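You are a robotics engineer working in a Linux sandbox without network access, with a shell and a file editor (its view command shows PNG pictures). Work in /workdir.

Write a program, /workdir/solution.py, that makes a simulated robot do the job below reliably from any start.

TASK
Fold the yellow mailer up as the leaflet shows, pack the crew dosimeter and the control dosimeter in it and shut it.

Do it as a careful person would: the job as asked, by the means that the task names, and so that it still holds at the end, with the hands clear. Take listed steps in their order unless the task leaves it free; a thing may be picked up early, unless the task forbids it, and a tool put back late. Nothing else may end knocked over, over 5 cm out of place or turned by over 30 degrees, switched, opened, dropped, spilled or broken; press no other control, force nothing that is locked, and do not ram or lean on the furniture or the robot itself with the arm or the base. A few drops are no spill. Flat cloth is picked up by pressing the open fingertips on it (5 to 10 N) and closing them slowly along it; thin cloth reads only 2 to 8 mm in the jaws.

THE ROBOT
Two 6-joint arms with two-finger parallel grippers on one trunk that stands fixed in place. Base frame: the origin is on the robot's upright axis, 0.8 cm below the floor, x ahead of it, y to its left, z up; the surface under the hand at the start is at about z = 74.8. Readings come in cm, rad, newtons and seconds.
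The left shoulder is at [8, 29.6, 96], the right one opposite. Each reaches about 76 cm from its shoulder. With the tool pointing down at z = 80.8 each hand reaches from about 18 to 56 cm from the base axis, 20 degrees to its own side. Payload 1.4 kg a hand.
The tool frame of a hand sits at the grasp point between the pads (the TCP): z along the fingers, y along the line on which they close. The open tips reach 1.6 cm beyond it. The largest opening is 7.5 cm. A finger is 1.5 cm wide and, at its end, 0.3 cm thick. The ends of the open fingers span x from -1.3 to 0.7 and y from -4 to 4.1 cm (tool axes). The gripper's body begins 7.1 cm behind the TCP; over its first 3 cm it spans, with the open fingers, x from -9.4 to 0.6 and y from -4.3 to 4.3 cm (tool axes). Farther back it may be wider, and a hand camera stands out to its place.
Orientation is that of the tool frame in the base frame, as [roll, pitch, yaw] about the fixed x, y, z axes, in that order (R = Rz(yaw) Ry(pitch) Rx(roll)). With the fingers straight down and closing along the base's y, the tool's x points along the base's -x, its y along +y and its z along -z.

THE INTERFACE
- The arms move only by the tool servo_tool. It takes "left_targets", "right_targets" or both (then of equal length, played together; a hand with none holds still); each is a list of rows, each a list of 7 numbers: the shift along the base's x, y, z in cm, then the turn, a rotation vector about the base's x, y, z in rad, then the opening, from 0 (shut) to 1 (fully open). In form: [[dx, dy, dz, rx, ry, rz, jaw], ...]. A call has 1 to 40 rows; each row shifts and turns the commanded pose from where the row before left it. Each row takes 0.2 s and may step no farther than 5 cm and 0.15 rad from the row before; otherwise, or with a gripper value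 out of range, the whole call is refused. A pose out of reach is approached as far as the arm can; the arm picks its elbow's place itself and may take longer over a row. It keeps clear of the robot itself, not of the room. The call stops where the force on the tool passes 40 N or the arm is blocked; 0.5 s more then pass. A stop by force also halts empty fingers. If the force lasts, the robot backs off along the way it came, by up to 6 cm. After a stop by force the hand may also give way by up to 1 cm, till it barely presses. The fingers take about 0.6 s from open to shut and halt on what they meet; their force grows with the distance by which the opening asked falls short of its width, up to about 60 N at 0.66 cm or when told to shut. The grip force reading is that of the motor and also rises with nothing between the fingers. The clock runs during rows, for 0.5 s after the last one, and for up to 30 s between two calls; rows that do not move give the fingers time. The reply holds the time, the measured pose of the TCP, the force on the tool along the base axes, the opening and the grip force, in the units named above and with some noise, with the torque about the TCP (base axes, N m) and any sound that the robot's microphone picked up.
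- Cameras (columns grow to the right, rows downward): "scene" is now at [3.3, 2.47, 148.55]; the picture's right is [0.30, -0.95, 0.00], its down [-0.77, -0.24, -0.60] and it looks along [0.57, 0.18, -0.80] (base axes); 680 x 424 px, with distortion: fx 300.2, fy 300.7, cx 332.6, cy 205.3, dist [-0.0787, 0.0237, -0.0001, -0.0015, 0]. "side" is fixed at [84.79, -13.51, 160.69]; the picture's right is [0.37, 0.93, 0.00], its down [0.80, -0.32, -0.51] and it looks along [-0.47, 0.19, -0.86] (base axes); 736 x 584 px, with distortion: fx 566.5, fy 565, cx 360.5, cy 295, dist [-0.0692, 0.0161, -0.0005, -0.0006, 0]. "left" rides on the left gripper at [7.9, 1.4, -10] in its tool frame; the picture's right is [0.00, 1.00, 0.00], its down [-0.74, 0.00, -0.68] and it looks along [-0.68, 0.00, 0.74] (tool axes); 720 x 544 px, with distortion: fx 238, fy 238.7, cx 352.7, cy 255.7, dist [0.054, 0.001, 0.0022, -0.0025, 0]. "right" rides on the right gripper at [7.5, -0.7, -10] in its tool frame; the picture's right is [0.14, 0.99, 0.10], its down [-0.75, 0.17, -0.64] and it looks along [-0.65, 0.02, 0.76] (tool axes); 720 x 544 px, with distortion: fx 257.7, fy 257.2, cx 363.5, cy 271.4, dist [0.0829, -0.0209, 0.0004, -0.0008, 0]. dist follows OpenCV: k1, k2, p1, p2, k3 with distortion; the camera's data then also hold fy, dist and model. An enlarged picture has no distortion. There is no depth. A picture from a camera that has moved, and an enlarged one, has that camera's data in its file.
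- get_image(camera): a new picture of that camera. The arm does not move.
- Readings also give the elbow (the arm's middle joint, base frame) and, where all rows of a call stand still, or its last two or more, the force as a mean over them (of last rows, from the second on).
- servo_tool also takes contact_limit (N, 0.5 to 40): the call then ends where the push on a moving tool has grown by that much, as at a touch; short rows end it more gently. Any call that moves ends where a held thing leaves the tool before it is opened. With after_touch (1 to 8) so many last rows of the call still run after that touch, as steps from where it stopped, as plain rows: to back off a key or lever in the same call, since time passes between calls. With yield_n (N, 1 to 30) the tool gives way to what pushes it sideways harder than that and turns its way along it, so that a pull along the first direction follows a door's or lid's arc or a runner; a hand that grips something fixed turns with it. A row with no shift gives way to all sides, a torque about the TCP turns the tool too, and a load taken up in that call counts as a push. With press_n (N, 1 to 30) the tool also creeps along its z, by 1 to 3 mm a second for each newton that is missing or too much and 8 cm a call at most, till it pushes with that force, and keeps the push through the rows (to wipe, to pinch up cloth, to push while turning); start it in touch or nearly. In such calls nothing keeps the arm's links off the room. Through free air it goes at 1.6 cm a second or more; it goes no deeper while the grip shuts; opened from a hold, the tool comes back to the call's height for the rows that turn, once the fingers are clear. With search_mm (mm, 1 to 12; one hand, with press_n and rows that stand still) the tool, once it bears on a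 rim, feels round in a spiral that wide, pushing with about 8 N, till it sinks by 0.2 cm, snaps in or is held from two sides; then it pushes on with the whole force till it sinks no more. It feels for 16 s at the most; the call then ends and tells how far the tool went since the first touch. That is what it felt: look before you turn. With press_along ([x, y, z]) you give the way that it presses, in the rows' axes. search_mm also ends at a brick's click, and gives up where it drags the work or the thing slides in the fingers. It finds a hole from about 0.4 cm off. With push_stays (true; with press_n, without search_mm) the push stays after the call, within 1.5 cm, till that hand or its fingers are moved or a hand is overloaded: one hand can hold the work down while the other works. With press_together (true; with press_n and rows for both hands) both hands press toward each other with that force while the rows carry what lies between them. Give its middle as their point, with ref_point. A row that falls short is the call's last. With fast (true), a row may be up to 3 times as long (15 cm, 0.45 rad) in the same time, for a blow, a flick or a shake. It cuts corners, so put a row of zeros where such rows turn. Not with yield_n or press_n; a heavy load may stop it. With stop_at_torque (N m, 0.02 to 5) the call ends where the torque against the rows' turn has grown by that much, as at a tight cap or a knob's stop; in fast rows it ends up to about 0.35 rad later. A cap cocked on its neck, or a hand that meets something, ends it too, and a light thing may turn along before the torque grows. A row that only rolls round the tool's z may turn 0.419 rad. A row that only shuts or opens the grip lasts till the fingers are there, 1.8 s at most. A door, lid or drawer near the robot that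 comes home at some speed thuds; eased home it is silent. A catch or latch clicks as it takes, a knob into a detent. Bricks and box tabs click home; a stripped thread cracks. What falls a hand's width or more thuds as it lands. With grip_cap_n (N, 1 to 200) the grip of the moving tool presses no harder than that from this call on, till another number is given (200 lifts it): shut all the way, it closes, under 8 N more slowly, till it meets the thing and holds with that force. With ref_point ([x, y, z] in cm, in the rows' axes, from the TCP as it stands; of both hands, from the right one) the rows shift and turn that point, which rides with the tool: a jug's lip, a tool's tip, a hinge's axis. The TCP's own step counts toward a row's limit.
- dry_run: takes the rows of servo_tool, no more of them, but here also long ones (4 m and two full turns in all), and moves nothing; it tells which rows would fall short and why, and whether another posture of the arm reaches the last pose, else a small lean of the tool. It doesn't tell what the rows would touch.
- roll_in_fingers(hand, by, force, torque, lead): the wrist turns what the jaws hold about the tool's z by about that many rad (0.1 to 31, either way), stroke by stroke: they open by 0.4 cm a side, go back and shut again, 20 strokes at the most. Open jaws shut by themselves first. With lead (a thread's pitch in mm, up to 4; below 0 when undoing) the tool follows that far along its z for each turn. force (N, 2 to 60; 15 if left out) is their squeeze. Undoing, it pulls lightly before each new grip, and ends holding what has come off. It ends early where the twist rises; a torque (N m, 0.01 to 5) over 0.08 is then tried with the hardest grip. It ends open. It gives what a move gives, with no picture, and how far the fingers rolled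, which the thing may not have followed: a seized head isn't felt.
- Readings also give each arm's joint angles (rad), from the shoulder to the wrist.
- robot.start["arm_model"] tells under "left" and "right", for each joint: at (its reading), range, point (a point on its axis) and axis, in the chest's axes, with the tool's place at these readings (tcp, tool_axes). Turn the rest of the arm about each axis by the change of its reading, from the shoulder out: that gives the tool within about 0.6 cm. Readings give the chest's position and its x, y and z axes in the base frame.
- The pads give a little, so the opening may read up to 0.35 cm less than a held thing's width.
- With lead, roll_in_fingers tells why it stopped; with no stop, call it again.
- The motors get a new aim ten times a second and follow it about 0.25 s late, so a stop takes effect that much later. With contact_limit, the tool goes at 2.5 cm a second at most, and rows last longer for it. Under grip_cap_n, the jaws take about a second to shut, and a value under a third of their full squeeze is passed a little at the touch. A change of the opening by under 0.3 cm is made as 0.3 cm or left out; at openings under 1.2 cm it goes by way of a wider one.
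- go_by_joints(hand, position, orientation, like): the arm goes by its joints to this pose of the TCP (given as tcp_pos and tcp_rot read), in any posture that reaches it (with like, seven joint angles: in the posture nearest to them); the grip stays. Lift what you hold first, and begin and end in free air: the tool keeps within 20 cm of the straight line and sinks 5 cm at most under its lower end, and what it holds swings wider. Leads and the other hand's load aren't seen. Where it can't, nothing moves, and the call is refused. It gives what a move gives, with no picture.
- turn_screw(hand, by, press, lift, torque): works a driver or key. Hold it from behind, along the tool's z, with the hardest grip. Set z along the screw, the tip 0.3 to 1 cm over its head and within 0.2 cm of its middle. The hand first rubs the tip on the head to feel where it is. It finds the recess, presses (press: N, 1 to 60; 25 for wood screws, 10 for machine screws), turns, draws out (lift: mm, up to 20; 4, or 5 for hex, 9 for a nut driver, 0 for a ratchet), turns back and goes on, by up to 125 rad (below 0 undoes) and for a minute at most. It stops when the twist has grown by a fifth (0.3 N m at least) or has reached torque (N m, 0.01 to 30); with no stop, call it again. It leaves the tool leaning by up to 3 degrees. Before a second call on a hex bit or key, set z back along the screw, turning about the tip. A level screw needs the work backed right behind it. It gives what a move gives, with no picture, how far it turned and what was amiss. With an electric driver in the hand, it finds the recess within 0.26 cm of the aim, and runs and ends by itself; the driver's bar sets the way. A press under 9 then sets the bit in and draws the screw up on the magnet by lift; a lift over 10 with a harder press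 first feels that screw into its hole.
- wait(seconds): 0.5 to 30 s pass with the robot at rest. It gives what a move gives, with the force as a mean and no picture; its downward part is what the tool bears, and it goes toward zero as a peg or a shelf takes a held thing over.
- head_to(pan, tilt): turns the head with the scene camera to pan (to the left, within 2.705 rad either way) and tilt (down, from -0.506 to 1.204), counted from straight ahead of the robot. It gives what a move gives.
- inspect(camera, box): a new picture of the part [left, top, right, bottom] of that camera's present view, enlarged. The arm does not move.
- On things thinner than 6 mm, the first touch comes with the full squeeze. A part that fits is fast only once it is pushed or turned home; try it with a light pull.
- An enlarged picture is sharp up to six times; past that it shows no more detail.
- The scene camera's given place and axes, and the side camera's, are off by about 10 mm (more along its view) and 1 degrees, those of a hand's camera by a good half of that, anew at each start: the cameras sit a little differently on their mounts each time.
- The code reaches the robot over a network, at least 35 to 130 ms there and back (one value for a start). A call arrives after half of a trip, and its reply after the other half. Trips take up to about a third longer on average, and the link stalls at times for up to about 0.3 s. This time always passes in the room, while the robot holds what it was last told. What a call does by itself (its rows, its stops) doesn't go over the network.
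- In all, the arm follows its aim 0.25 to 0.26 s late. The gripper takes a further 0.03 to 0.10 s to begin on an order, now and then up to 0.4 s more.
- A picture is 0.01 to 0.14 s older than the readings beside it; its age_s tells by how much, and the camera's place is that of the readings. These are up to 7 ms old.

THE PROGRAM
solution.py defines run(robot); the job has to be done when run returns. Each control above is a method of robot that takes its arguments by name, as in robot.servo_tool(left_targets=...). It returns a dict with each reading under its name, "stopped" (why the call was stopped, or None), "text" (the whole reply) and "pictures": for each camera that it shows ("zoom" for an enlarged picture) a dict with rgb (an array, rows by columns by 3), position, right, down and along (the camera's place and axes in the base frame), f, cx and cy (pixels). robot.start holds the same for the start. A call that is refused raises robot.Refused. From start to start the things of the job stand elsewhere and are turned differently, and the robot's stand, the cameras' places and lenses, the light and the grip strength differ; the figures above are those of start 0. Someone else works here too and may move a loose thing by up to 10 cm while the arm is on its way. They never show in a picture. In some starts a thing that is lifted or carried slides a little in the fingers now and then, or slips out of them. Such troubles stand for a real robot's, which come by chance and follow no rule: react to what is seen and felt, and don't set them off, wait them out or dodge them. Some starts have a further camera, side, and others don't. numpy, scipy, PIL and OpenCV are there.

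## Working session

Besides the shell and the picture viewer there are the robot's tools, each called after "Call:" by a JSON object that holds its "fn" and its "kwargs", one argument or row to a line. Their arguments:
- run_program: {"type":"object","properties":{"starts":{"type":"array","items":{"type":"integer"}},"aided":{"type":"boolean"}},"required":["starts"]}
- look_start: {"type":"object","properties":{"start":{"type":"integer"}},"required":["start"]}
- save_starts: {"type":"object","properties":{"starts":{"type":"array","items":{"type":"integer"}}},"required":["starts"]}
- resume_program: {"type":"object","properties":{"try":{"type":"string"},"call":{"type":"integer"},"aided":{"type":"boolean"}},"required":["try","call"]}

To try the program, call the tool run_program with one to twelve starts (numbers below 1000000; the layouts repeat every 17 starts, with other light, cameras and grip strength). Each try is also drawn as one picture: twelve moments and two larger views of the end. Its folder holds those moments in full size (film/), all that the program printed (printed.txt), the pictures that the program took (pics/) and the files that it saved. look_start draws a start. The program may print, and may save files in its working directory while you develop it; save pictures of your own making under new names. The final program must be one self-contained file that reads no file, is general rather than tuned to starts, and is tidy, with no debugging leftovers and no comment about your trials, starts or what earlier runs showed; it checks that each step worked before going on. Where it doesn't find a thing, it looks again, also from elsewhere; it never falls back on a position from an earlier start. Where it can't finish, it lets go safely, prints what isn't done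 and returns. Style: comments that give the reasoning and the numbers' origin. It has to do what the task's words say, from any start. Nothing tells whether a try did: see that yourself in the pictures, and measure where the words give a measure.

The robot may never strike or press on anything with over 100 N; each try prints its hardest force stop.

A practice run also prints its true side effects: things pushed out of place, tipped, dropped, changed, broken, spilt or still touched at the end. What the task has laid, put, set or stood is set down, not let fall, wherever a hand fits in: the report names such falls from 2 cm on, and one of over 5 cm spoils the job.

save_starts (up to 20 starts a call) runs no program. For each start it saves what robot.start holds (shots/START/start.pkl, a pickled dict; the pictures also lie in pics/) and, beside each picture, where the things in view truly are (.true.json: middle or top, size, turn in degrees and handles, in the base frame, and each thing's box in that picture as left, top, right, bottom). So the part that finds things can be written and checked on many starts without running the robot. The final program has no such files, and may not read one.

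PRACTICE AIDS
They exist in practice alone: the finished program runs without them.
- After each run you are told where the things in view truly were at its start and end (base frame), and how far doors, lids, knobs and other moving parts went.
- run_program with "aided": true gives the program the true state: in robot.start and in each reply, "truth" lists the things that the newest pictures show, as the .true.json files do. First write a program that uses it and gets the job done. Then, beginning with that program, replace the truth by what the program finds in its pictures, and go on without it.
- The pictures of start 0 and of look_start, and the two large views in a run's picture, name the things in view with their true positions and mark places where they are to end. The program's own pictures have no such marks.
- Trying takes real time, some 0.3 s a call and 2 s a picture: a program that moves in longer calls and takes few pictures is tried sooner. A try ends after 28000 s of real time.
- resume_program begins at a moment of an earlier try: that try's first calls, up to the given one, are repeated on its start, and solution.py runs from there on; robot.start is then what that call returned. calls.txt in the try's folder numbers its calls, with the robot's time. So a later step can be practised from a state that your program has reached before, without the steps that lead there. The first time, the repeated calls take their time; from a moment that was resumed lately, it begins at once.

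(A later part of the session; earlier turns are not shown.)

```bash
cd /workdir/dev; ls -la; cat mk.py; cat base.py
```

```text
total 140
drwxr-xr-x 2 agent agent 4096 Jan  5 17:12 .
drwxr-xr-x 8 agent agent 4096 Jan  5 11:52 ..
-rw-r--r-- 1 agent agent 2083 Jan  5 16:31 aid.py
-rw-r--r-- 1 agent agent  710 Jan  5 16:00 an.py
-rw-r--r-- 1 agent agent 4603 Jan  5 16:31 base.py
-rw-r--r-- 1 agent agent  858 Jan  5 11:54 e1.py
-rw-r--r-- 1 agent agent 1670 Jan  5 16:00 e10.py
-rw-r--r-- 1 agent agent  311 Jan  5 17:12 e11.py
-rw-r--r-- 1 agent agent  331 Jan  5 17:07 e12.py
-rw-r--r-- 1 agent agent  832 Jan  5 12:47 e2.py
-rw-r--r-- 1 agent agent  571 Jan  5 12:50 e3.py
-rw-r--r-- 1 agent agent  203 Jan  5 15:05 e4.py
-rw-r--r-- 1 agent agent  502 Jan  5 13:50 e5.py
-rw-r--r-- 1 agent agent 1496 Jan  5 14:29 e6.py
-rw-r--r-- 1 agent agent  500 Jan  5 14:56 e7.py
-rw-r--r-- 1 agent agent  245 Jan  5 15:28 e8.py
-rw-r--r-- 1 agent agent 2312 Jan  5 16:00 e9.py
-rw-r--r-- 1 agent agent  689 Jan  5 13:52 feas.py
-rw-r--r-- 1 agent agent 1958 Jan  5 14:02 kin.py
-rwxr-xr-x 1 agent agent  296 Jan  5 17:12 l2.sh
-rwxr-xr-x 1 agent agent  193 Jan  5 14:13 lg.sh
-rwxr-xr-x 1 agent agent  639 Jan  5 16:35 m.py
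-rwxr-xr-x 1 agent agent  969 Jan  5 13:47 mk.py
-rwxr-xr-x 1 agent agent   93 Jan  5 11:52 mk.sh
-rw-r--r-- 1 agent agent 3390 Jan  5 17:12 p1.py
-rw-r--r-- 1 agent agent 4502 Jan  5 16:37 p1_old.py
-rw-r--r-- 1 agent agent 3801 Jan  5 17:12 p2.py
-rw-r--r-- 1 agent agent  847 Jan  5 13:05 rect.py
-rw-r--r-- 1 agent agent 3696 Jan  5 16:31 steps.py
-rw-r--r-- 1 agent agent  766 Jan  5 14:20 tips.py
-rw-r--r-- 1 agent agent 1059 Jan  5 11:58 util.py
#!/usr/bin/env python3
# mk.py [-r try:call] files...
import sys,pickle,glob,py_compile
a=sys.argv[1:]; extra=''
if a[0]=='-r':
    tr,call=a[1].split(':'); a=a[2:]
    d=glob.glob(f'/workdir/runs/{tr}*')[0]
    L=open(d+'/calls.txt').read().strip().split('\n')
    H=pickle.load(open(d+'/hist.pkl','rb'))
    if not call.isdigit():
        t=[h for h in H if h['tag']==call][-1]['t']
        call=min([l for l in L if 'servo' in l or 'wait' in l],key=lambda l:abs(float(l.split()[1])-t)).split()[0]
    t=float([l for l in L if l.split()[0]==call][0].split()[1])
    h=[h for h in H if h['t']<=t+0.3][-1]
    extra='\nRESUME='+repr(dict(cmd={k:(v[0].tolist(),v[1].tolist()) for k,v in h['cmd'].items()},jaw={k:float(v) for k,v in h['jaw'].items()}))+'\n'
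    print(d.split('/')[-1],'call',call,h['tag'],h['t'],t)
open('/workdir/solution.py','w').write('\n'.join(open('/workdir/dev/'+f).read() for f in a)+extra)
py_compile.compile('/workdir/solution.py',doraise=True)
import numpy as np, json, time, cv2, pickle
from scipy.spatial.transform import Rotation as Rot
np.set_printoptions(precision=1, suppress=True, linewidth=200)
HANDS=('left','right')
def unit(v):
    v=np.asarray(v,float); return v/np.linalg.norm(v)
def rot(axis,deg): return Rot.from_rotvec(unit(axis)*np.radians(deg)).as_matrix()
X,Y,Z=np.eye(3)
DOWN=np.diag([-1.,1,-1])
R0=np.c_[-Y,-X,-Z]
def sind(a): return np.sin(np.radians(a))
def cosd(a): return np.cos(np.radians(a))
def frame(z,x):
    z=unit(z); x=unit(np.asarray(x,float)-z*np.dot(x,z)); return np.c_[x,np.cross(z,x),z]
RESUME=None
class Halt(Exception): pass
def say(*a):
    with open('log.txt','a') as f: print(*a,file=f)
class Arms:
    def __init__(s,robot):
        s.robot=robot; s.last=robot.start; s.hist=[]; s.T={}
        if 'left_tcp_pos' not in s.last: s.last=robot.wait(seconds=0.5)
        s.cmd={h:s.pose(h) for h in HANDS}
        s.jaw={h:min(1,max(0,s.last[h+'_finger_gap']/7.5)) for h in HANDS}
        if RESUME: s.cmd={h:(np.array(RESUME['cmd'][h][0]),np.array(RESUME['cmd'][h][1])) for h in HANDS}; s.jaw=RESUME['jaw']
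        s.truth(robot.start)
        try: s.pic('side'); s.side=True
        except robot.Refused: s.side=False
    def pose(s,h):
        return np.array(s.last[h+'_tcp_pos'],float),Rot.from_euler('xyz',s.last[h+'_tcp_rot']).as_matrix()
    def force(s,h): return np.array(s.last[h+'_contact_force'],float)
    def go(s,speed=15,turn=0.6,hold=0,tag='',**kw):
        paths={h:kw.pop(h) for h in HANDS if h in kw}
        paths={h:(p if isinstance(p,list) else [p]) for h,p in paths.items()}
        n=max(len(p) for p in paths.values())
        cur={h:(*s.cmd[h],s.jaw[h]) for h in paths}
        rows={h:[] for h in paths}; ends={h:[] for h in paths}
        for i in range(n):
            seg={}; k=1
            for h,p in paths.items():
                w=p[min(i,len(p)-1)]; w=tuple(w)+(None,)*(3-len(w))
                p0,R0,j0=cur[h]
                p1=p0 if w[0] is None else np.asarray(w[0],float); R1=R0 if w[1] is None else w[1]; j1=j0 if w[2] is None else w[2]
                rv=Rot.from_matrix(R1@R0.T).as_rotvec()
                k=max(k,int(np.ceil(np.linalg.norm(p1-p0)/(speed*.2)-1e-6)),int(np.ceil(np.linalg.norm(rv)/(turn*.2)-1e-6)),int(np.ceil(abs(j1-j0)/.3)))
                seg[h]=(p0,R0,j0,p1-p0,rv,j1); cur[h]=(p1,R1,j1)
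            for h,(p0,R0,j0,d,rv,j1) in seg.items():
                for m in range(1,k+1):
                    j=j0+(j1-j0)*m/k
                    rows[h].append([*map(float,d/k),*map(float,rv/k),float(np.clip(j,0,1))])
                    ends[h].append((p0+d*m/k,Rot.from_rotvec(rv*m/k).as_matrix()@R0,j))
        for h in paths:
            ms=[margin(h,e[0],e[1]) for e in ends[h]]; i=int(np.argmin(ms))
            if ms[i]<0.03: print('IK!',tag,h,i,len(ms),ms[i],ik(h,*ends[h][i][:2]))
            for _ in range(hold): rows[h].append([0.]*6+[rows[h][-1][6]]); ends[h].append(ends[h][-1])
        N=len(rows[h])
        for a in range(0,N,40):
            s.last=s.robot.servo_tool(**{h+'_targets':rows[h][a:a+40] for h in paths},**kw)
            for h in paths:
                e=ends[h][min(a+40,N)-1]; s.cmd[h]=e[:2]; s.jaw[h]=e[2]
            if s.last['stopped'] or 'out of reach' in s.last['text']:
                for h in (paths if 'out of reach' in s.last['text'] else HANDS): s.cmd[h]=s.pose(h)
                if 'contact_limit' not in kw:
                    s.log(tag,list(paths)); raise Halt(f'{tag} {s.extra()}')
                break
        s.log(tag,list(paths))
        return s.last['stopped']
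    def extra(s):
        known=('t:','left_','right_','left joints','right joints','chest','head pan')
        return [l for l in s.last['text'].split('\n') if not l.startswith(known)]
    def log(s,tag,hs=HANDS):
        r=s.last; out=f"{r['t']:.1f} {tag}"; s.truth(r)
        for h in hs:
            p,R=s.pose(h)
            out+=f" | {h[0]} e{p-s.cmd[h][0]} F{np.array(r[h+'_contact_force']).round(0)} g{r[h+'_finger_gap']}"
        say(out,*[e[:90] for e in s.extra()],'::',angs(r))
        s.hist.append(dict(tag=tag,cmd=dict(s.cmd),jaw=dict(s.jaw),**{k:v for k,v in r.items() if k!='pictures'}))
        pickle.dump(s.hist,open('hist.pkl','wb'))
    def truth(s,r):
        for t in r.get('truth',[]): s.T[t['name'].replace('yellow mailer ','')]=t
        return r
    def pic(s,cam,box=None):
        r=s.robot.get_image(camera=cam) if box is None else s.robot.inspect(camera=cam,box=[int(b) for b in box])
        s.truth(r)
        return r

def run(robot):
    try: main(robot)
    except Halt as e: print('HALT',e)
```

```bash
cd /workdir/dev; cat kin.py aid.py steps.py
```

```text
LIM=np.array([[-2.583,3.019],[-1.536,2.059],[0.035,3.054],[-1.536,1.536],[0.035,3.107],[-2.059,2.059]])
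def ik(h,p,R,pts=False):
    s=1 if h=='left' else -1
    x,y,z=R.T
    W=np.asarray(p,float)-4.4*x-16.63*z
    b=np.array([6,30*s,96.]); d=W-b
    az=np.arctan2(d[1],d[0]); e=np.array([np.cos(az),np.sin(az),0]); n=np.cross(Z,e)
    l=unit(z-n*(z@n)); J4=W-7.39*l
    r=(J4-b)@e-2.0; hh=J4[2]-96
    a,c=26.4,25.22; D=np.hypot(r,hh)
    if D>a+c or D<3: return None
    el=np.arctan2(hh,r)+np.arccos((a*a+D*D-c*c)/(2*a*D))
    fo=np.arctan2(hh-a*np.sin(el),r-a*np.cos(el))
    q2=np.pi/2-el; q3=el-fo+0.240; q4=fo-np.arctan2(l[2],l@e)-0.240
    q4=(q4+np.pi)%(2*np.pi)-np.pi
    q5=np.pi/2+s*np.arcsin(z@n)
    x0=np.cross(n,l); q6=-s*np.arctan2(np.cross(x0,x)@z,x0@x)
    q=np.array([-s*az,q2,q3,q4,q5,q6])
    if pts: return q,[b+2*e,b+2*e+a*(np.cos(el)*e+np.sin(el)*Z),J4,W]
    return q
def margin(h,p,R):
    q=ik(h,p,R)
    if q is None: return -1
    return np.minimum(q-LIM[:,0],LIM[:,1]-q).min()
def fk(h,q):
    """pose and Jacobian (cm, rad)"""
    s=1 if h=='left' else -1
    az=-s*q[0]; e=np.array([np.cos(az),np.sin(az),0]); n=np.cross(Z,e)
    d=lambda a:np.cos(a)*e+np.sin(a)*Z
    b=np.array([6,30*s,96.]); J2=b+2*e
    el=np.pi/2-q[1]; J3=J2+26.4*d(el)
    fo=el-q[2]+.240; J4=J3+25.22*d(fo)
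    l=d(fo-q[3]-.240); W=J4+7.39*l; x0=np.cross(n,l)
    t=s*(q[4]-np.pi/2); z=np.cos(t)*l+np.sin(t)*n
    x=np.cos(q[5])*x0-s*np.sin(q[5])*np.cross(z,x0)
    p=W+4.4*x+16.63*z
    ax=np.array([-s*Z,n,n,n,-s*x0,-s*z]); pts=np.array([b,J2,J3,J4,W,W])
    return p,np.c_[x,np.cross(z,x),z],np.r_[np.cross(ax,p-pts).T,ax.T]
KP=np.array([80,80,80,10,10,10.])
def loaded(h,pose,force):
    """command that makes the finger tips push with force (N) while they stay at pose"""
    p,R,j=pose; q=ik(h,p,R)
    if q is None: return pose
    J=fk(h,q)[2]; f=np.asarray(force,float)/100
    return (*fk(h,q+J.T@np.r_[f,np.cross(1.6*R[:,2],f)]/KP)[:2],j)
SH={'front wall':'F','back wall':'B','lid':'lid','tuck flap':'tuck'}
for a in ('left','right'):
    for n,k in (('front ear','fe'),('back ear','be'),('outer wall','O'),('wall top','T'),('inner wall','I'),('lid wing','W')): SH[a+' '+n]=a[0]+k
def angs(r):
    T={t['name'].replace('yellow mailer ',''):t for t in r.get('truth',[])}
    m=T.get('yellow mailer')
    return (f"{m['centre']} {m['yaw']:.0f}/{m['tilt']} " if m else '')+' '.join(f"{SH[n]}={T[n]['now']:.0f}" for n in SH if n in T and abs(T[n]['now'])>1.5)
class Box:
    def __init__(b,A): b.A=A; b.turn=0; b.update()
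    def update(b):
        m=b.A.T['yellow mailer']; b.L,b.W=m['size'][:2]; b.o=np.array([*m['centre'][:2],m['foot_top_z'][0]]); b.M=rot(Z,m['yaw']+b.turn); b.yaw=m['yaw']; b.H=HS[min(HS,key=lambda k:abs(k[0]-b.L)+abs(k[1]-b.W))]
    def at(b,s,tip,lean=0,az=0,pitch=0,gap=0,finger=0,spin=0):
        # tip=(u,y,z), u=s*x; finger +1 inner/upper, -1 outer/lower
        R=rot(Z,-s*az)@rot(Y,s*lean)@rot(X,pitch)@R0@rot(Z,s*spin)
        p=np.array([s*tip[0],tip[1],tip[2]])-1.6*R[:,2]-s*finger*gap/2*R[:,1]
        return b.o+b.M@p,b.M@R,gap/7.5
    def snap(b,cams=('side',),size=26):
        for cam in [c if c in b.cams else 'scene' for c in cams]:
            c=b.cams[cam]; d=b.o+6*Z-np.array(c['position']); z=d@c['along']; u=c['cx']+c['f']*(d@c['right'])/z; v=c['cy']+c['f']*(d@c['down'])/z
            hw=c['f']*size/z; h,w=c['shape']
            b.A.pic(cam,[max(0,u-hw),max(0,v-hw*.8),min(w,u+hw),min(h,v+hw*.8)])
    def getcams(b):
        b.cams={}
        for cam in [c for c in ('side','scene') if c=='scene' or b.A.side]:
            c=dict(b.A.pic(cam)['pictures'][cam]); c['shape']=c.pop('rgb').shape[:2]; b.cams[cam]=c
HN={1:'right',-1:'left'}

HS={(18.8, 11.8): 4.92, (15.8, 11.9): 5.5, (16.4, 12.9): 5.16, (18.2, 11.4): 4.9, (15.6, 12.7): 5.68, (16.9, 11.0): 5.2, (16.6, 12.8): 5.03, (18.0, 12.2): 4.88, (17.1, 12.2): 5.74, (16.4, 12.7): 5.14, (17.1, 12.6): 5.59, (18.3, 11.5): 5.13, (17.4, 10.6): 4.71, (17.3, 12.5): 5.35, (17.7, 11.9): 5.63, (17.0, 11.2): 5.21, (18.4, 11.8): 5.78}
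def park(A,robot,b):
    A.go(left=([26,36,98],DOWN,0),right=([26,-36,98],DOWN,0),speed=22,tag='park')
    robot.head_to(pan=0.,tilt=1.05)
    b.getcams()
def spots(L,W,H):
    g=np.array([(x,y,0) for x in np.arange(-18,18.1,2) for y in np.arange(-10,26,2)],float); x=abs(g[:,0]); y=g[:,1]
    return g[((x<L/2-2.5)&(y>-W/2-H+2.5)&(y<1.5*W+H-1))|((abs(y)<W/2-2)&(x<L/2+H))]
def slide(A,b,xy,yaw,flat=True):
    for _ in range(5):
        b.update(); y0=np.degrees(np.arctan2(b.M[1,0],b.M[0,0])); d=(yaw-y0+180)%360-180
        if abs(d)<5 and np.linalg.norm(b.o[:2]-xy)<1.5: return
        n=max(1,int(np.ceil(abs(d)/62)))
        piv=np.array([0,6,0.]); c0=b.o+b.M@piv; c1=np.array([*xy,b.o[2]])+rot(Z,yaw)@piv
        ts=np.linspace(0,1,7); Ms=[rot(Z,y0+d/n*t) for t in ts]; os=[c0+(c1-c0)*t-M@piv for t,M in zip(ts,Ms)]
        g=spots(b.L,b.W,b.H) if flat else np.array([[-b.L/2-3,0,0],[b.L/2+3,0,0]])
        P=np.array([o+g@M.T for o,M in zip(os,Ms)])
        ok=[np.minimum(P[...,0]-33,47-np.hypot(P[...,0]-6,P[...,1]-30*s)).min(0) for s in(1,-1)]
        sc=np.minimum(np.minimum(ok[0][:,None],ok[1][None]),((P[:,:,None,1]-P[:,None,:,1]).min(0)-14)*.7)
        i,k=np.unravel_index(sc.argmax(),sc.shape); say('slide',d,g[i],g[k],sc.max())
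        pts=dict(left=P[:,i],right=P[:,k]); R=DOWN if flat else rot(Y,-30)@DOWN
        at=lambda h,m,z:(pts[h][m]+z*Z-1.6*R[:,2],R,0)
        A.go(**{h:[at(h,0,7),at(h,0,1)] for h in HANDS},speed=20,tag='slide above')
        dr={h:unit(pts[h][-1]-pts[h][-2]) for h in HANDS}
        A.go(**{h:[at(h,0,0.2),loaded(h,at(h,0,.15),-5*Z)]+[loaded(h,at(h,m,.15),-5*Z+2*unit(pts[h][m]-pts[h][m-1])) for m in range(1,7)] for h in HANDS},speed=7,tag='slid')
        say('   tips',*[A.pose(h)[0]-at(h,6,0)[0] for h in HANDS])
        A.go(**{h:[(A.pose(h)[0],R,0),(A.pose(h)[0]+7*Z,R,0)] for h in HANDS},speed=8,tag='slide up')
def hold(A,b,s,tip,force=12,up=5,**kw):
    h=HN[s]; t=np.array([*tip,0.])
    A.go(**{h:[b.at(s,t+[0,0,up],**kw),b.at(s,t+[0,0,1.5],**kw)]},tag='hold above')
    A.go(**{h:[b.at(s,t+.3*Z,**kw),loaded(h,b.at(s,t+.3*Z,**kw),-force*Z)]},speed=4,hold=2,tag='hold')
    b.update(); b.held=(h,b.at(s,t+.3*Z,**kw))
def unhold(A,b,up=7,then=[]):
    h,(p,R,j)=b.held; p=A.pose(h)[0]
    A.go(**{h:[(p,R,j),(p+up*Z,R,j)]+then},speed=9,tag='unhold')
def tipm(A,b,s,finger):
    p,R=A.pose(HN[s]); t=p+1.6*R[:,2]+s*finger*A.last[HN[s]+'_finger_gap']/2*R[:,1]
    return (b.M.T@(t-b.o))*[s,1,1]

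def ang(A,n): return A.T[n]['now']
def turned(b,pose,pivot,axis,deg):
    R=b.M@rot(axis,deg)@b.M.T; c=b.o+b.M@pivot
    return c+R@(pose[0]-c),R@pose[1],pose[2]
def bite(A,b,s,u0,v,length,l0,l1,a1,gap=0,f0=5,f1=3,speed=10):
    """hinge at u0, flat flap"""
    h=HN[s]; N=-s*b.M[:,0]; e=np.array([u0+length,v,0]); n=-X
    at=lambda t,l:b.at(s,t,lean=l,gap=gap,finger=-1)
    A.go(**{h:[at(e-1.2*n+4*Z,l0),at(e-1.2*n+1.2*Z,l0)]},tag='edge above')
    A.go(**{h:[loaded(h,at(e-1.2*n,l0),-3*Z),loaded(h,at(e+.8*n,l0),-3*Z+3*N),loaded(h,at(e+.8*n,l0),-2.5*Z+5*N)]},speed=4,turn=.2,tag='edge push')
    t=tipm(A,b,s,-1); say('   contact',(t-e).round(2))
    arc=lambda a:t+length*((1-cosd(a))*n+sind(a)*Z)
    A.go(**{h:[loaded(h,at(arc(k*a1),l0+k*(l1-l0)),(f0+k*(f1-f0))*N+1.5*Z) for k in np.linspace(0,1,4)]},speed=speed,turn=.7,tag='edge up')
    A.go(**{h:[at(arc(a1),l1),at(e-2*n+(length*sind(a1)+1)*Z,max(l1,10))]},speed=8,tag='edge off')
    b.update()
def place1(A,b):
    sl=1 if abs(b.yaw)>90 else -1
    xc=np.clip((b.o+6*b.M[:,1])[0]-5,35,37.5)
    slide(A,b,(xc,4*sl),180 if sl>0 else 0)
    b.turn=90*sl; b.update(); return sl
def polar(u0,v,r,a,off=.3): return np.array([u0+r*cosd(a)+off*sind(a),v,.1+r*sind(a)-off*cosd(a)*(a>90)])
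```

```bash
cd /workdir/dev; cat p1.py p2.py e11.py e12.py; cat lg.sh l2.sh m.py
```

```text
def long_bite(A,b,s,u0,len1,len2,v,top=24,f=4,l0=-5,ratio=.75):
    h=HN[s]; N=-s*b.M[:,0]; n=-X
    edge=lambda a:np.array([u0+len1*cosd(a)+len2*cosd(1.4*a),v,len1*sind(a)+len2*sind(1.4*a)]); e=edge(0)
    at=lambda t,l:b.at(s,t,lean=l)
    A.go(**{h:[at(e-1.2*n+4*Z,l0),at(e-1.2*n+1.2*Z,l0)]},tag='edge above')
    A.go(**{h:[loaded(h,at(e-1.2*n,l0),-3*Z),loaded(h,at(e+.8*n,l0),-3*Z+3*N),loaded(h,at(e+.8*n,l0),-2.5*Z+5*N)]},speed=4,turn=.2,tag='edge push')
    d=tipm(A,b,s,-1)-e; say('   contact',d.round(2))
    P=[loaded(h,at(edge(a)+d,l0-1.4*a*ratio),(f+(a<1))*(cosd(a)*N-sind(a)*Z)+1.5*Z) for a in np.linspace(0,top,9)]
    A.go(**{h:P},speed=8,turn=.7,tag='edge up')
    A.go(**{h:[at(edge(top)+d+[1,0,1],l0-1.4*top*ratio),at(e-2*n+(edge(top)[2]+1)*Z,10)]},speed=8,tag='edge off')
    b.update()
def phase1(A,b,s):
    L,W,H=b.L,b.W,b.H; h=HN[s]; g=HN[-s]; t=.89*H; N=-s*b.M[:,0]
    hold(A,b,-s,(-W/2-1.5,0),lean=25,force=12,up=5)
    for k in range(5):
        long_bite(A,b,s,W/2+H,W-.2,t,0,l0=(-5,-9,-2,-12,-6)[k])
        if ang(A,'lid')>3: break
    unhold(A,b,2); hold(A,b,-s,(.5,0),lean=35,force=14,up=2)
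    R=H+W-.2+t; at=lambda r,a,l,gap=0,v=0,off=0:b.at(s,polar(W/2,v,r,a,off),lean=l,gap=gap,finger=-1)
    A.go(**{h:[at(R+3,8,55,3),at(R+2,2,55,3)]},speed=10,tag='under above')
    A.go(**{h:[loaded(h,at(R+1.2,0,55,3),-2.5*Z),loaded(h,at(R-1.6,0,55,3),-2*Z+3*N)]},speed=5,tag='under'); say('   tip',tipm(A,b,s,-1)-[W/2+R,0,0])
    A.go(**{h:[at(R-2,7,58,3),at(R-2.4,15,60,3),at(R-3.2,24,60,2)]},speed=8,tag='fork')
    r=R-3.2
    A.go(**{h:at(r,25,58)},grip_cap_n=30,hold=5,tag='pinch')
    pull=lambda a,f=3:loaded(h,at(r,a,min(58,max(8,88-a))),f*(sind(a)*Z-cosd(a)*N))
    A.go(**{h:[pull(a) for a in (35,45,55,65)]},speed=12,tag='B 65')
    A.go(**{h:[pull(a) for a in (75,85,95)]},speed=12,tag='B 95'); A.robot.wait(seconds=10)
    A.go(**{h:[pull(a,0) for a in (90,80,70,60)]},speed=14,tag='B 50')
    fr=lambda r,a,gap:b.at(-s,polar(-W/2,3,r,a,0),lean=55,gap=gap)
    unhold(A,b,2,[b.at(-s,(W/2+H+4,3,4),lean=45),fr(W+H+4,32,7.5)])
    A.go(**{h:[pull(a,0) for a in (50,40,30,20)]},speed=10,tag='seesaw')
    A.go(**{g:fr(W+2.3,32,7.5)},speed=8,tag='round F')
    A.go(**{g:fr(W+2.3,32,0)},grip_cap_n=30,hold=5,tag='pinch F')
    A.go(**{h:[at(r,18,58,2),at(R+3,20,58,2),at(R+4,18,58)]},speed=8,tag='let go')
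    def wall(tilt,a):
        return b.at(-s,polar(-W/2,3,W,tilt,0)+2.3*np.array([cosd(a),0,sind(a)]),lean=90-a)
    A.go(**{g:[wall(22,42),wall(12,52),wall(3,65)]+[loaded(g,wall(0,a),-2*Z) for a in (80,95,110,122)]},speed=8,tag='F 122')
    A.go(**{g:[loaded(g,wall(0,a),-2*Z) for a in (108,)]},speed=8,tag='F 108'); b.update()
    r=H+1.5; push=lambda a,l,f=2:loaded(h,at(r,a,l,v=3,off=.3),f*(sind(a)*N+cosd(a)*Z))
    A.go(**{h:[at(R-4,22,62,v=3),at(r+5,36,62,v=3),at(r+1.5,55,62,v=3),push(75,60,1.5)]},speed=8,tag='B 70')
    A.go(**{h:[push(90,55),push(110,45),push(130,38)],g:[loaded(g,wall(0,a),-2*Z) for a in (90,72,60)]},speed=7,tag='B 130')
    A.go(**{g:[loaded(g,wall(0,a),-2*Z) for a in (50,40)]},speed=8,tag='F 38')
    A.go(**{h:[push(145,32),push(158,30,3)]},speed=6,hold=2,tag='B over'); A.robot.wait(seconds=12)
    A.go(**{h:[push(a,l,0) for a,l in ((160,32),(140,36),(120,42),(100,50),(80,50))]+[b.at(s,(W/2+10,0,7),lean=45)]},speed=8,tag='B done')
    A.go(**{g:[loaded(g,wall(0,a),-2*Z) for a in (55,75,90)]},speed=8,tag='F 90')
def turn_round(A,b,s):
    """s holds the front wall"""
    h=HN[s]; b.turn=0; b.update(); p,R=A.cmd[h]; p=b.M.T@(p-b.o)+.5*Z; R=b.M.T@R
    d=(-90-b.yaw+180)%360-180; o1=np.array([39.,0,b.o[2]])
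    at=lambda t,k:(b.o+(o1-b.o)*t+rot(Z,b.yaw+d*t*k)@p,rot(Z,b.yaw+d*t*k)@R,0)
    k=max(k for k in np.arange(.5,1.01,.02) if margin(h,*at(1,k)[:2])>.12)
    A.go(**{h:[at(t,k) for t in np.linspace(0,1,7)],HN[-s]:([30,s*36,92],DOWN,0)},speed=10,tag='turned')
    p,R,_=at(1,k); A.go(**{h:[(p,R,.7),(p+7*Z,R,.7),([32,-s*30,88],DOWN,0)]},speed=10,tag='released'); b.update()
def grip_pose(b,s,a=90,gap=0,up=0,out=0):
    return turned(b,b.at(s,(b.L/2-4,-b.W/2-out,b.H-2.7+up),lean=36,spin=-90,gap=gap),np.array([0,-b.W/2,0]),X,90-a)
def take_front(A,b,s,a=88):
    h=HN[s]
    A.go(**{h:[grip_pose(b,s,a,6,5,1.8),grip_pose(b,s,a,6,.3,1.8)]},speed=10,tag='round F')
    A.go(**{h:[grip_pose(b,s,a,g,.3,1.8-.2*(6-g)) for g in np.linspace(6,0,8)]},grip_cap_n=200,hold=2,tag='pinch F'); b.update()
    b.o[:2]=39,0; b.M=rot(Z,-90)
    A.go(**{h:loaded(h,grip_pose(b,s,89),-2*Z)},speed=6,turn=.3,tag='held F'); b.update()
def back_ear(A,b,s):
    L,W,H=b.L,b.W,b.H; h=HN[s]; r=.31*W; u=L/2-.22
    back=lambda e,l,p,r=r,z=.9:b.at(s,(u+r*cosd(e)+.4*sind(e),W/2+.2-r*sind(e)+.6*cosd(e),z),lean=l,pitch=p)
    A.go(**{h:[back(-15,45,0,9,4),back(-15,45,0,8,1.5),back(-40,45,0,r+.8)]},speed=12,tag='behind ear')
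    A.go(**{h:[back(0,45,0),back(30,42,10),back(60,36,25),back(90,28,35)]},speed=6,tag='be 90')
    A.go(**{h:[back(115,28,37),back(140,28,37),back(165,28,37)]},speed=6,hold=22,tag='be 165')
    A.go(**{h:[back(140,28,37),back(115,28,37),back(90,28,37),b.at(s,(u+4,W/2-r,1.5),lean=28,pitch=35)]},speed=8,tag='be done'); b.update()
def front_ear(A,b,s):
    L,W,H=b.L,b.W,b.H; h=HN[s]; r=.3*W; u=L/2-.22
    front=lambda e,r=r,z=H-2.8:b.at(s,(u+r*cosd(e)+.6*sind(e)-.5,-W/2+.2+r*sind(e)-.9*cosd(e),z),lean=np.interp(e,(60,150),(0,18)),pitch=28,az=np.interp(e,(30,150),(-65,-15)))
    A.go(**{h:[b.at(s,(u+9,0,3),lean=10,pitch=30,az=-35),front(-15,8.5),front(-30,r+.8)]},speed=12,tag='before ear')
    A.go(**{h:[front(e) for e in (0,30,60,90,115,140,168)]},speed=6,hold=1,tag='fe 165')
    A.go(**{h:[front(e) for e in (140,115,90)]+[b.at(s,(u+4,-W/2+r,3),lean=10,pitch=28,az=-35)]},speed=8,tag='fe done'); b.update()
def nudge(A,b,s):
    L,W,H=b.L,b.W,b.H; h=HN[s]; at=lambda du,dy:b.at(s,(L/2+du,W/2+dy,H+.62*W),lean=55)
    A.go(**{h:[at(7,-4),at(7,4),at(.8,4)]},speed=12,tag='behind wing')
    A.go(**{h:[at(.8,-2),at(.8,1),at(7,1)]},speed=5,tag='nudged')
def side_wall(A,b,s):
    L,W,H=b.L,b.W,b.H; h=HN[s]; g=HN[-s]; R=2*H+.4; v=-1; N=-s*b.M[:,0]
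    p0,R0_=A.cmd[g]
    at=lambda r,a,l,p=20:b.at(s,polar(L/2,v,r,a),lean=l,pitch=p)
    A.go(**{g:(p0+4.5*Z+.7*b.M[:,1],R0_),h:at(R+2.5,8,50)},speed=12,tag='lifted')
    A.go(**{h:[at(R+2,1.5,50),at(R-2,2,50)]},speed=6,tag='under')
    A.go(**{g:(p0,R0_),h:at(R-2,22,50)},speed=6,tag='lowered')
    A.go(**{h:[at(R-2,a,l,p) for a,l,p in ((40,48,23),(60,45,26),(78,42,30),(92,40,32))]},speed=8,tag='O 90')
    r=H-1.8
    def over(a,l,gap=0,f=2):
        t=np.array([L/2-.3-r*sind(a)+.3*cosd(a),v,H+.2+r*cosd(a)+.15*sind(a)])
        return loaded(h,b.at(s,t,lean=l,pitch=32,gap=gap,finger=1),f*(cosd(a)*N-sind(a)*Z))
    A.go(**{h:[over(a,l,gap) for a,l,gap in ((10,35,4),(30,30,5.5),(55,25,5.8),(80,22,5.6))]},speed=5,tag='I 80'); b.snap(size=14)
    for a,l in ((100,15),(120,8),(140,4),(160,2)):
        A.go(**{h:over(a,l,(r*sind(a)+.8)/cosd(l),2*(a<130))},speed=4,hold=1,tag=f'I {a}'); b.snap(size=14)
    A.go(**{h:b.at(s,(L/2-.3,v,H+.2-r),pitch=32)},speed=4,hold=3,grip_cap_n=30,tag='squeezed')
    A.go(**{h:[b.at(s,(L/2-.3,v,z),pitch=32,gap=4) for z in (H-r,H+3)]+[b.at(s,(L/2+10,v,H+4),pitch=20)]},speed=8,tag='side done'); b.snap(size=14)
def main(robot):
    A=Arms(robot); b=Box(A)
    park(A,robot,b)
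    s=place1(A,b)
    A.go(**{HN[-s]:b.at(-s,(10,0,9),lean=10),HN[s]:b.at(s,(28,0,9),lean=10)},tag='placed')
    phase1(A,b,s)
    turn_round(A,b,-s)
    take_front(A,b,s)
    back_ear(A,b,-s); front_ear(A,b,-s); nudge(A,b,-s); side_wall(A,b,-s)
def main(robot):
    A=Arms(robot); A.pic('scene'); b=Box(A); b.getcams(); s=-1; h='left'; a=68
    A.go(**{h:[grip_pose(b,s,a,6,7)]},speed=12,tag='round F'); b.snap(size=25)
    for up in (4,2,1,.5,0,-.5):
        A.go(**{h:[grip_pose(b,s,a,6,up)]},speed=4,hold=2,tag=f'up {up}')
        if up==.5: b.snap(size=25); A.pic('left')
#!/bin/bash
# last run's logs
n=$(ls /workdir/runs | tail -1 | cut -c1-3)
for d in /workdir/runs/${n}_start${2:-*}; do echo $d; grep -Ev "${1:-above|park}" $d/log.txt | cut -c1-${3:-170}; done
#!/bin/bash
# l2.sh from-pattern exclude width
n=$(ls /workdir/runs | tail -1 | cut -c1-3)
for d in /workdir/runs/${n}_start*; do echo $d; sed -n "/${1:-.}/,\$p" $d/log.txt | grep -Ev "${2:-above}" | sed 's/ g0.0[0-9]* / /g; s/\. / /g; s/\.\]/]/g; s/  */ /g; s/\[ /[/g' | cut -c1-${3:-180}; done
#!/usr/bin/env python3
import sys; sys.path.insert(0,'/workdir/dev')
from util import *
# m.py run pattern cols width [slice]
run=sorted(glob.glob('/workdir/runs/*'))[-1] if sys.argv[1]=='-' else glob.glob(f'/workdir/runs/{sys.argv[1]}*')[0]
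fs=[f for f in sorted(glob.glob(run+'/pics/*'+sys.argv[2]+'*.png')) if not os.path.basename(f).startswith('000')]
if len(sys.argv)>5: fs=eval('fs['+sys.argv[5]+']')
ims=[]
for f in fs:
    im=np.array(Image.open(f).convert('RGB')); cv2.putText(im,os.path.basename(f)[:-4],(5,22),0,.7,(255,255,255),2); ims.append(im)
montage(ims,int(sys.argv[3]),'/tmp/a.png',int(sys.argv[4])); print(run,len(fs))
```

```bash
cd /workdir/dev; ./m.py 043_start4 zoom 3 1500; sed -n '/O 90/,$p' ../runs/043_start4/log.txt | cut -c1-220; ./mk.py -r 043_start4:'squeezed' base.py kin.py aid.py steps.py p1.py p2.py e12.py
```

```text
/workdir/runs/043_start4 6
162.5 O 90 | l e[-0.2  0.2 -0.4] F[1. 0. 0.] g0.0 :: [39.7, -0.4, 73.2] -89/0 F=88 lid=9 lfe=90 lbe=88 lO=82 lT=6 lI=6 lW=2
165.2 I 80 | l e[ 0.6 -0.7  0.9] F[0. 1. 2.] g5.51 :: [39.7, -0.4, 73.1] -89/0 F=88 B=81 lid=9 lfe=90 lbe=94 lO=90 lT=66 lI=14 lW=2
166.4 I 100 | l e[ 0.7 -0.9  0.9] F[-2.  0.  2.] g4.85 :: [39.7, -0.4, 73.1] -89/0 F=88 B=82 lid=9 lfe=90 lbe=95 lO=90 lT=70 lI=35 lW=2
167.6 I 120 | l e[ 0.7 -0.9  0.8] F[0. 0. 0.] g4.22 :: [39.7, -0.4, 73.1] -89/0 F=88 B=82 lid=9 lfe=90 lbe=89 lO=88 lT=71 lI=61 lW=2
168.9 I 140 | l e[ 0.3 -0.6  0.5] F[-0. -2.  1.] g3.33 :: [39.8, -0.4, 73.2] -89/0 F=88 B=82 lid=9 lfe=90 lbe=89 lO=88 lT=70 lI=67 lW=2
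170.1 I 160 | l e[ 0.4 -0.6  0.6] F[-2.  2.  2.] g2.11 :: [39.8, -0.4, 73.1] -89/0 F=88 B=83 lid=9 lfe=90 lbe=89 lO=89 lT=73 lI=84 lW=2
171.6 squeezed | l e[ 0.3 -0.5  0.5] F[ 0. -2.  1.] g0.59 :: [39.8, -0.3, 73.2] -89/0 F=88 B=84 lid=9 lfe=90 lbe=90 lO=90 lT=73 lI=107 lW=2
174.9 side done | l e[-0.2 -0.1 -0.3] F[ 0.  0. -0.] g0.0 :: [39.8, -0.2, 73.2] -89/0 F=88 lfe=90 lbe=82 lO=49 lT=40 lI=55 lW=2
043_start4 call 69 squeezed 171.6 171.6
```

View /tmp/a.png

```text
read_image /tmp/a.png failed: ret.returncode=1, ret.stderr=b'convert: the picture is 4500x2372 pixels; each side may be at most 4096\n'
```

```bash
cd /workdir/dev; cat util.py; ./m.py 043_start4 zoom 3 520
```

```text
import numpy as np, json, glob, cv2, pickle, sys, os
from PIL import Image
def loadpic(f):
    d=json.load(open(f.replace('.png','.json')))
    for k in ('position','right','down','along','dist'):
        if k in d: d[k]=np.array(d[k],float)
    d['rgb']=np.array(Image.open(f).convert('RGB')); return d
def proj(c,P):
    d=np.atleast_2d(P)-c['position']; z=d@c['along']; x=d@c['right']/z; y=d@c['down']/z
    k1,k2,p1,p2,k3=c.get('dist',np.zeros(5)); r2=x*x+y*y; g=1+k1*r2+k2*r2**2+k3*r2**3
    return np.c_[c['cx']+c['f']*(x*g+2*p1*x*y+p2*(r2+2*x*x)),c['cy']+c.get('fy',c['f'])*(y*g+p1*(r2+2*y*y)+2*p2*x*y)]
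def montage(ims,cols,out,w=None):
    w=w or max(i.shape[1] for i in ims)
    ims=[cv2.resize(i,(w,int(i.shape[0]*w/i.shape[1])),interpolation=cv2.INTER_AREA) for i in ims]
    rows=[]
    for a in range(0,len(ims),cols):
        h=max(i.shape[0] for i in ims[a:a+cols]); R=np.zeros((h,w*cols,3),np.uint8)
        for k,i in enumerate(ims[a:a+cols]): R[:i.shape[0],k*w:k*w+w]=i
        rows.append(R)
    Image.fromarray(np.vstack(rows)).save(out)
/workdir/runs/043_start4 6
```

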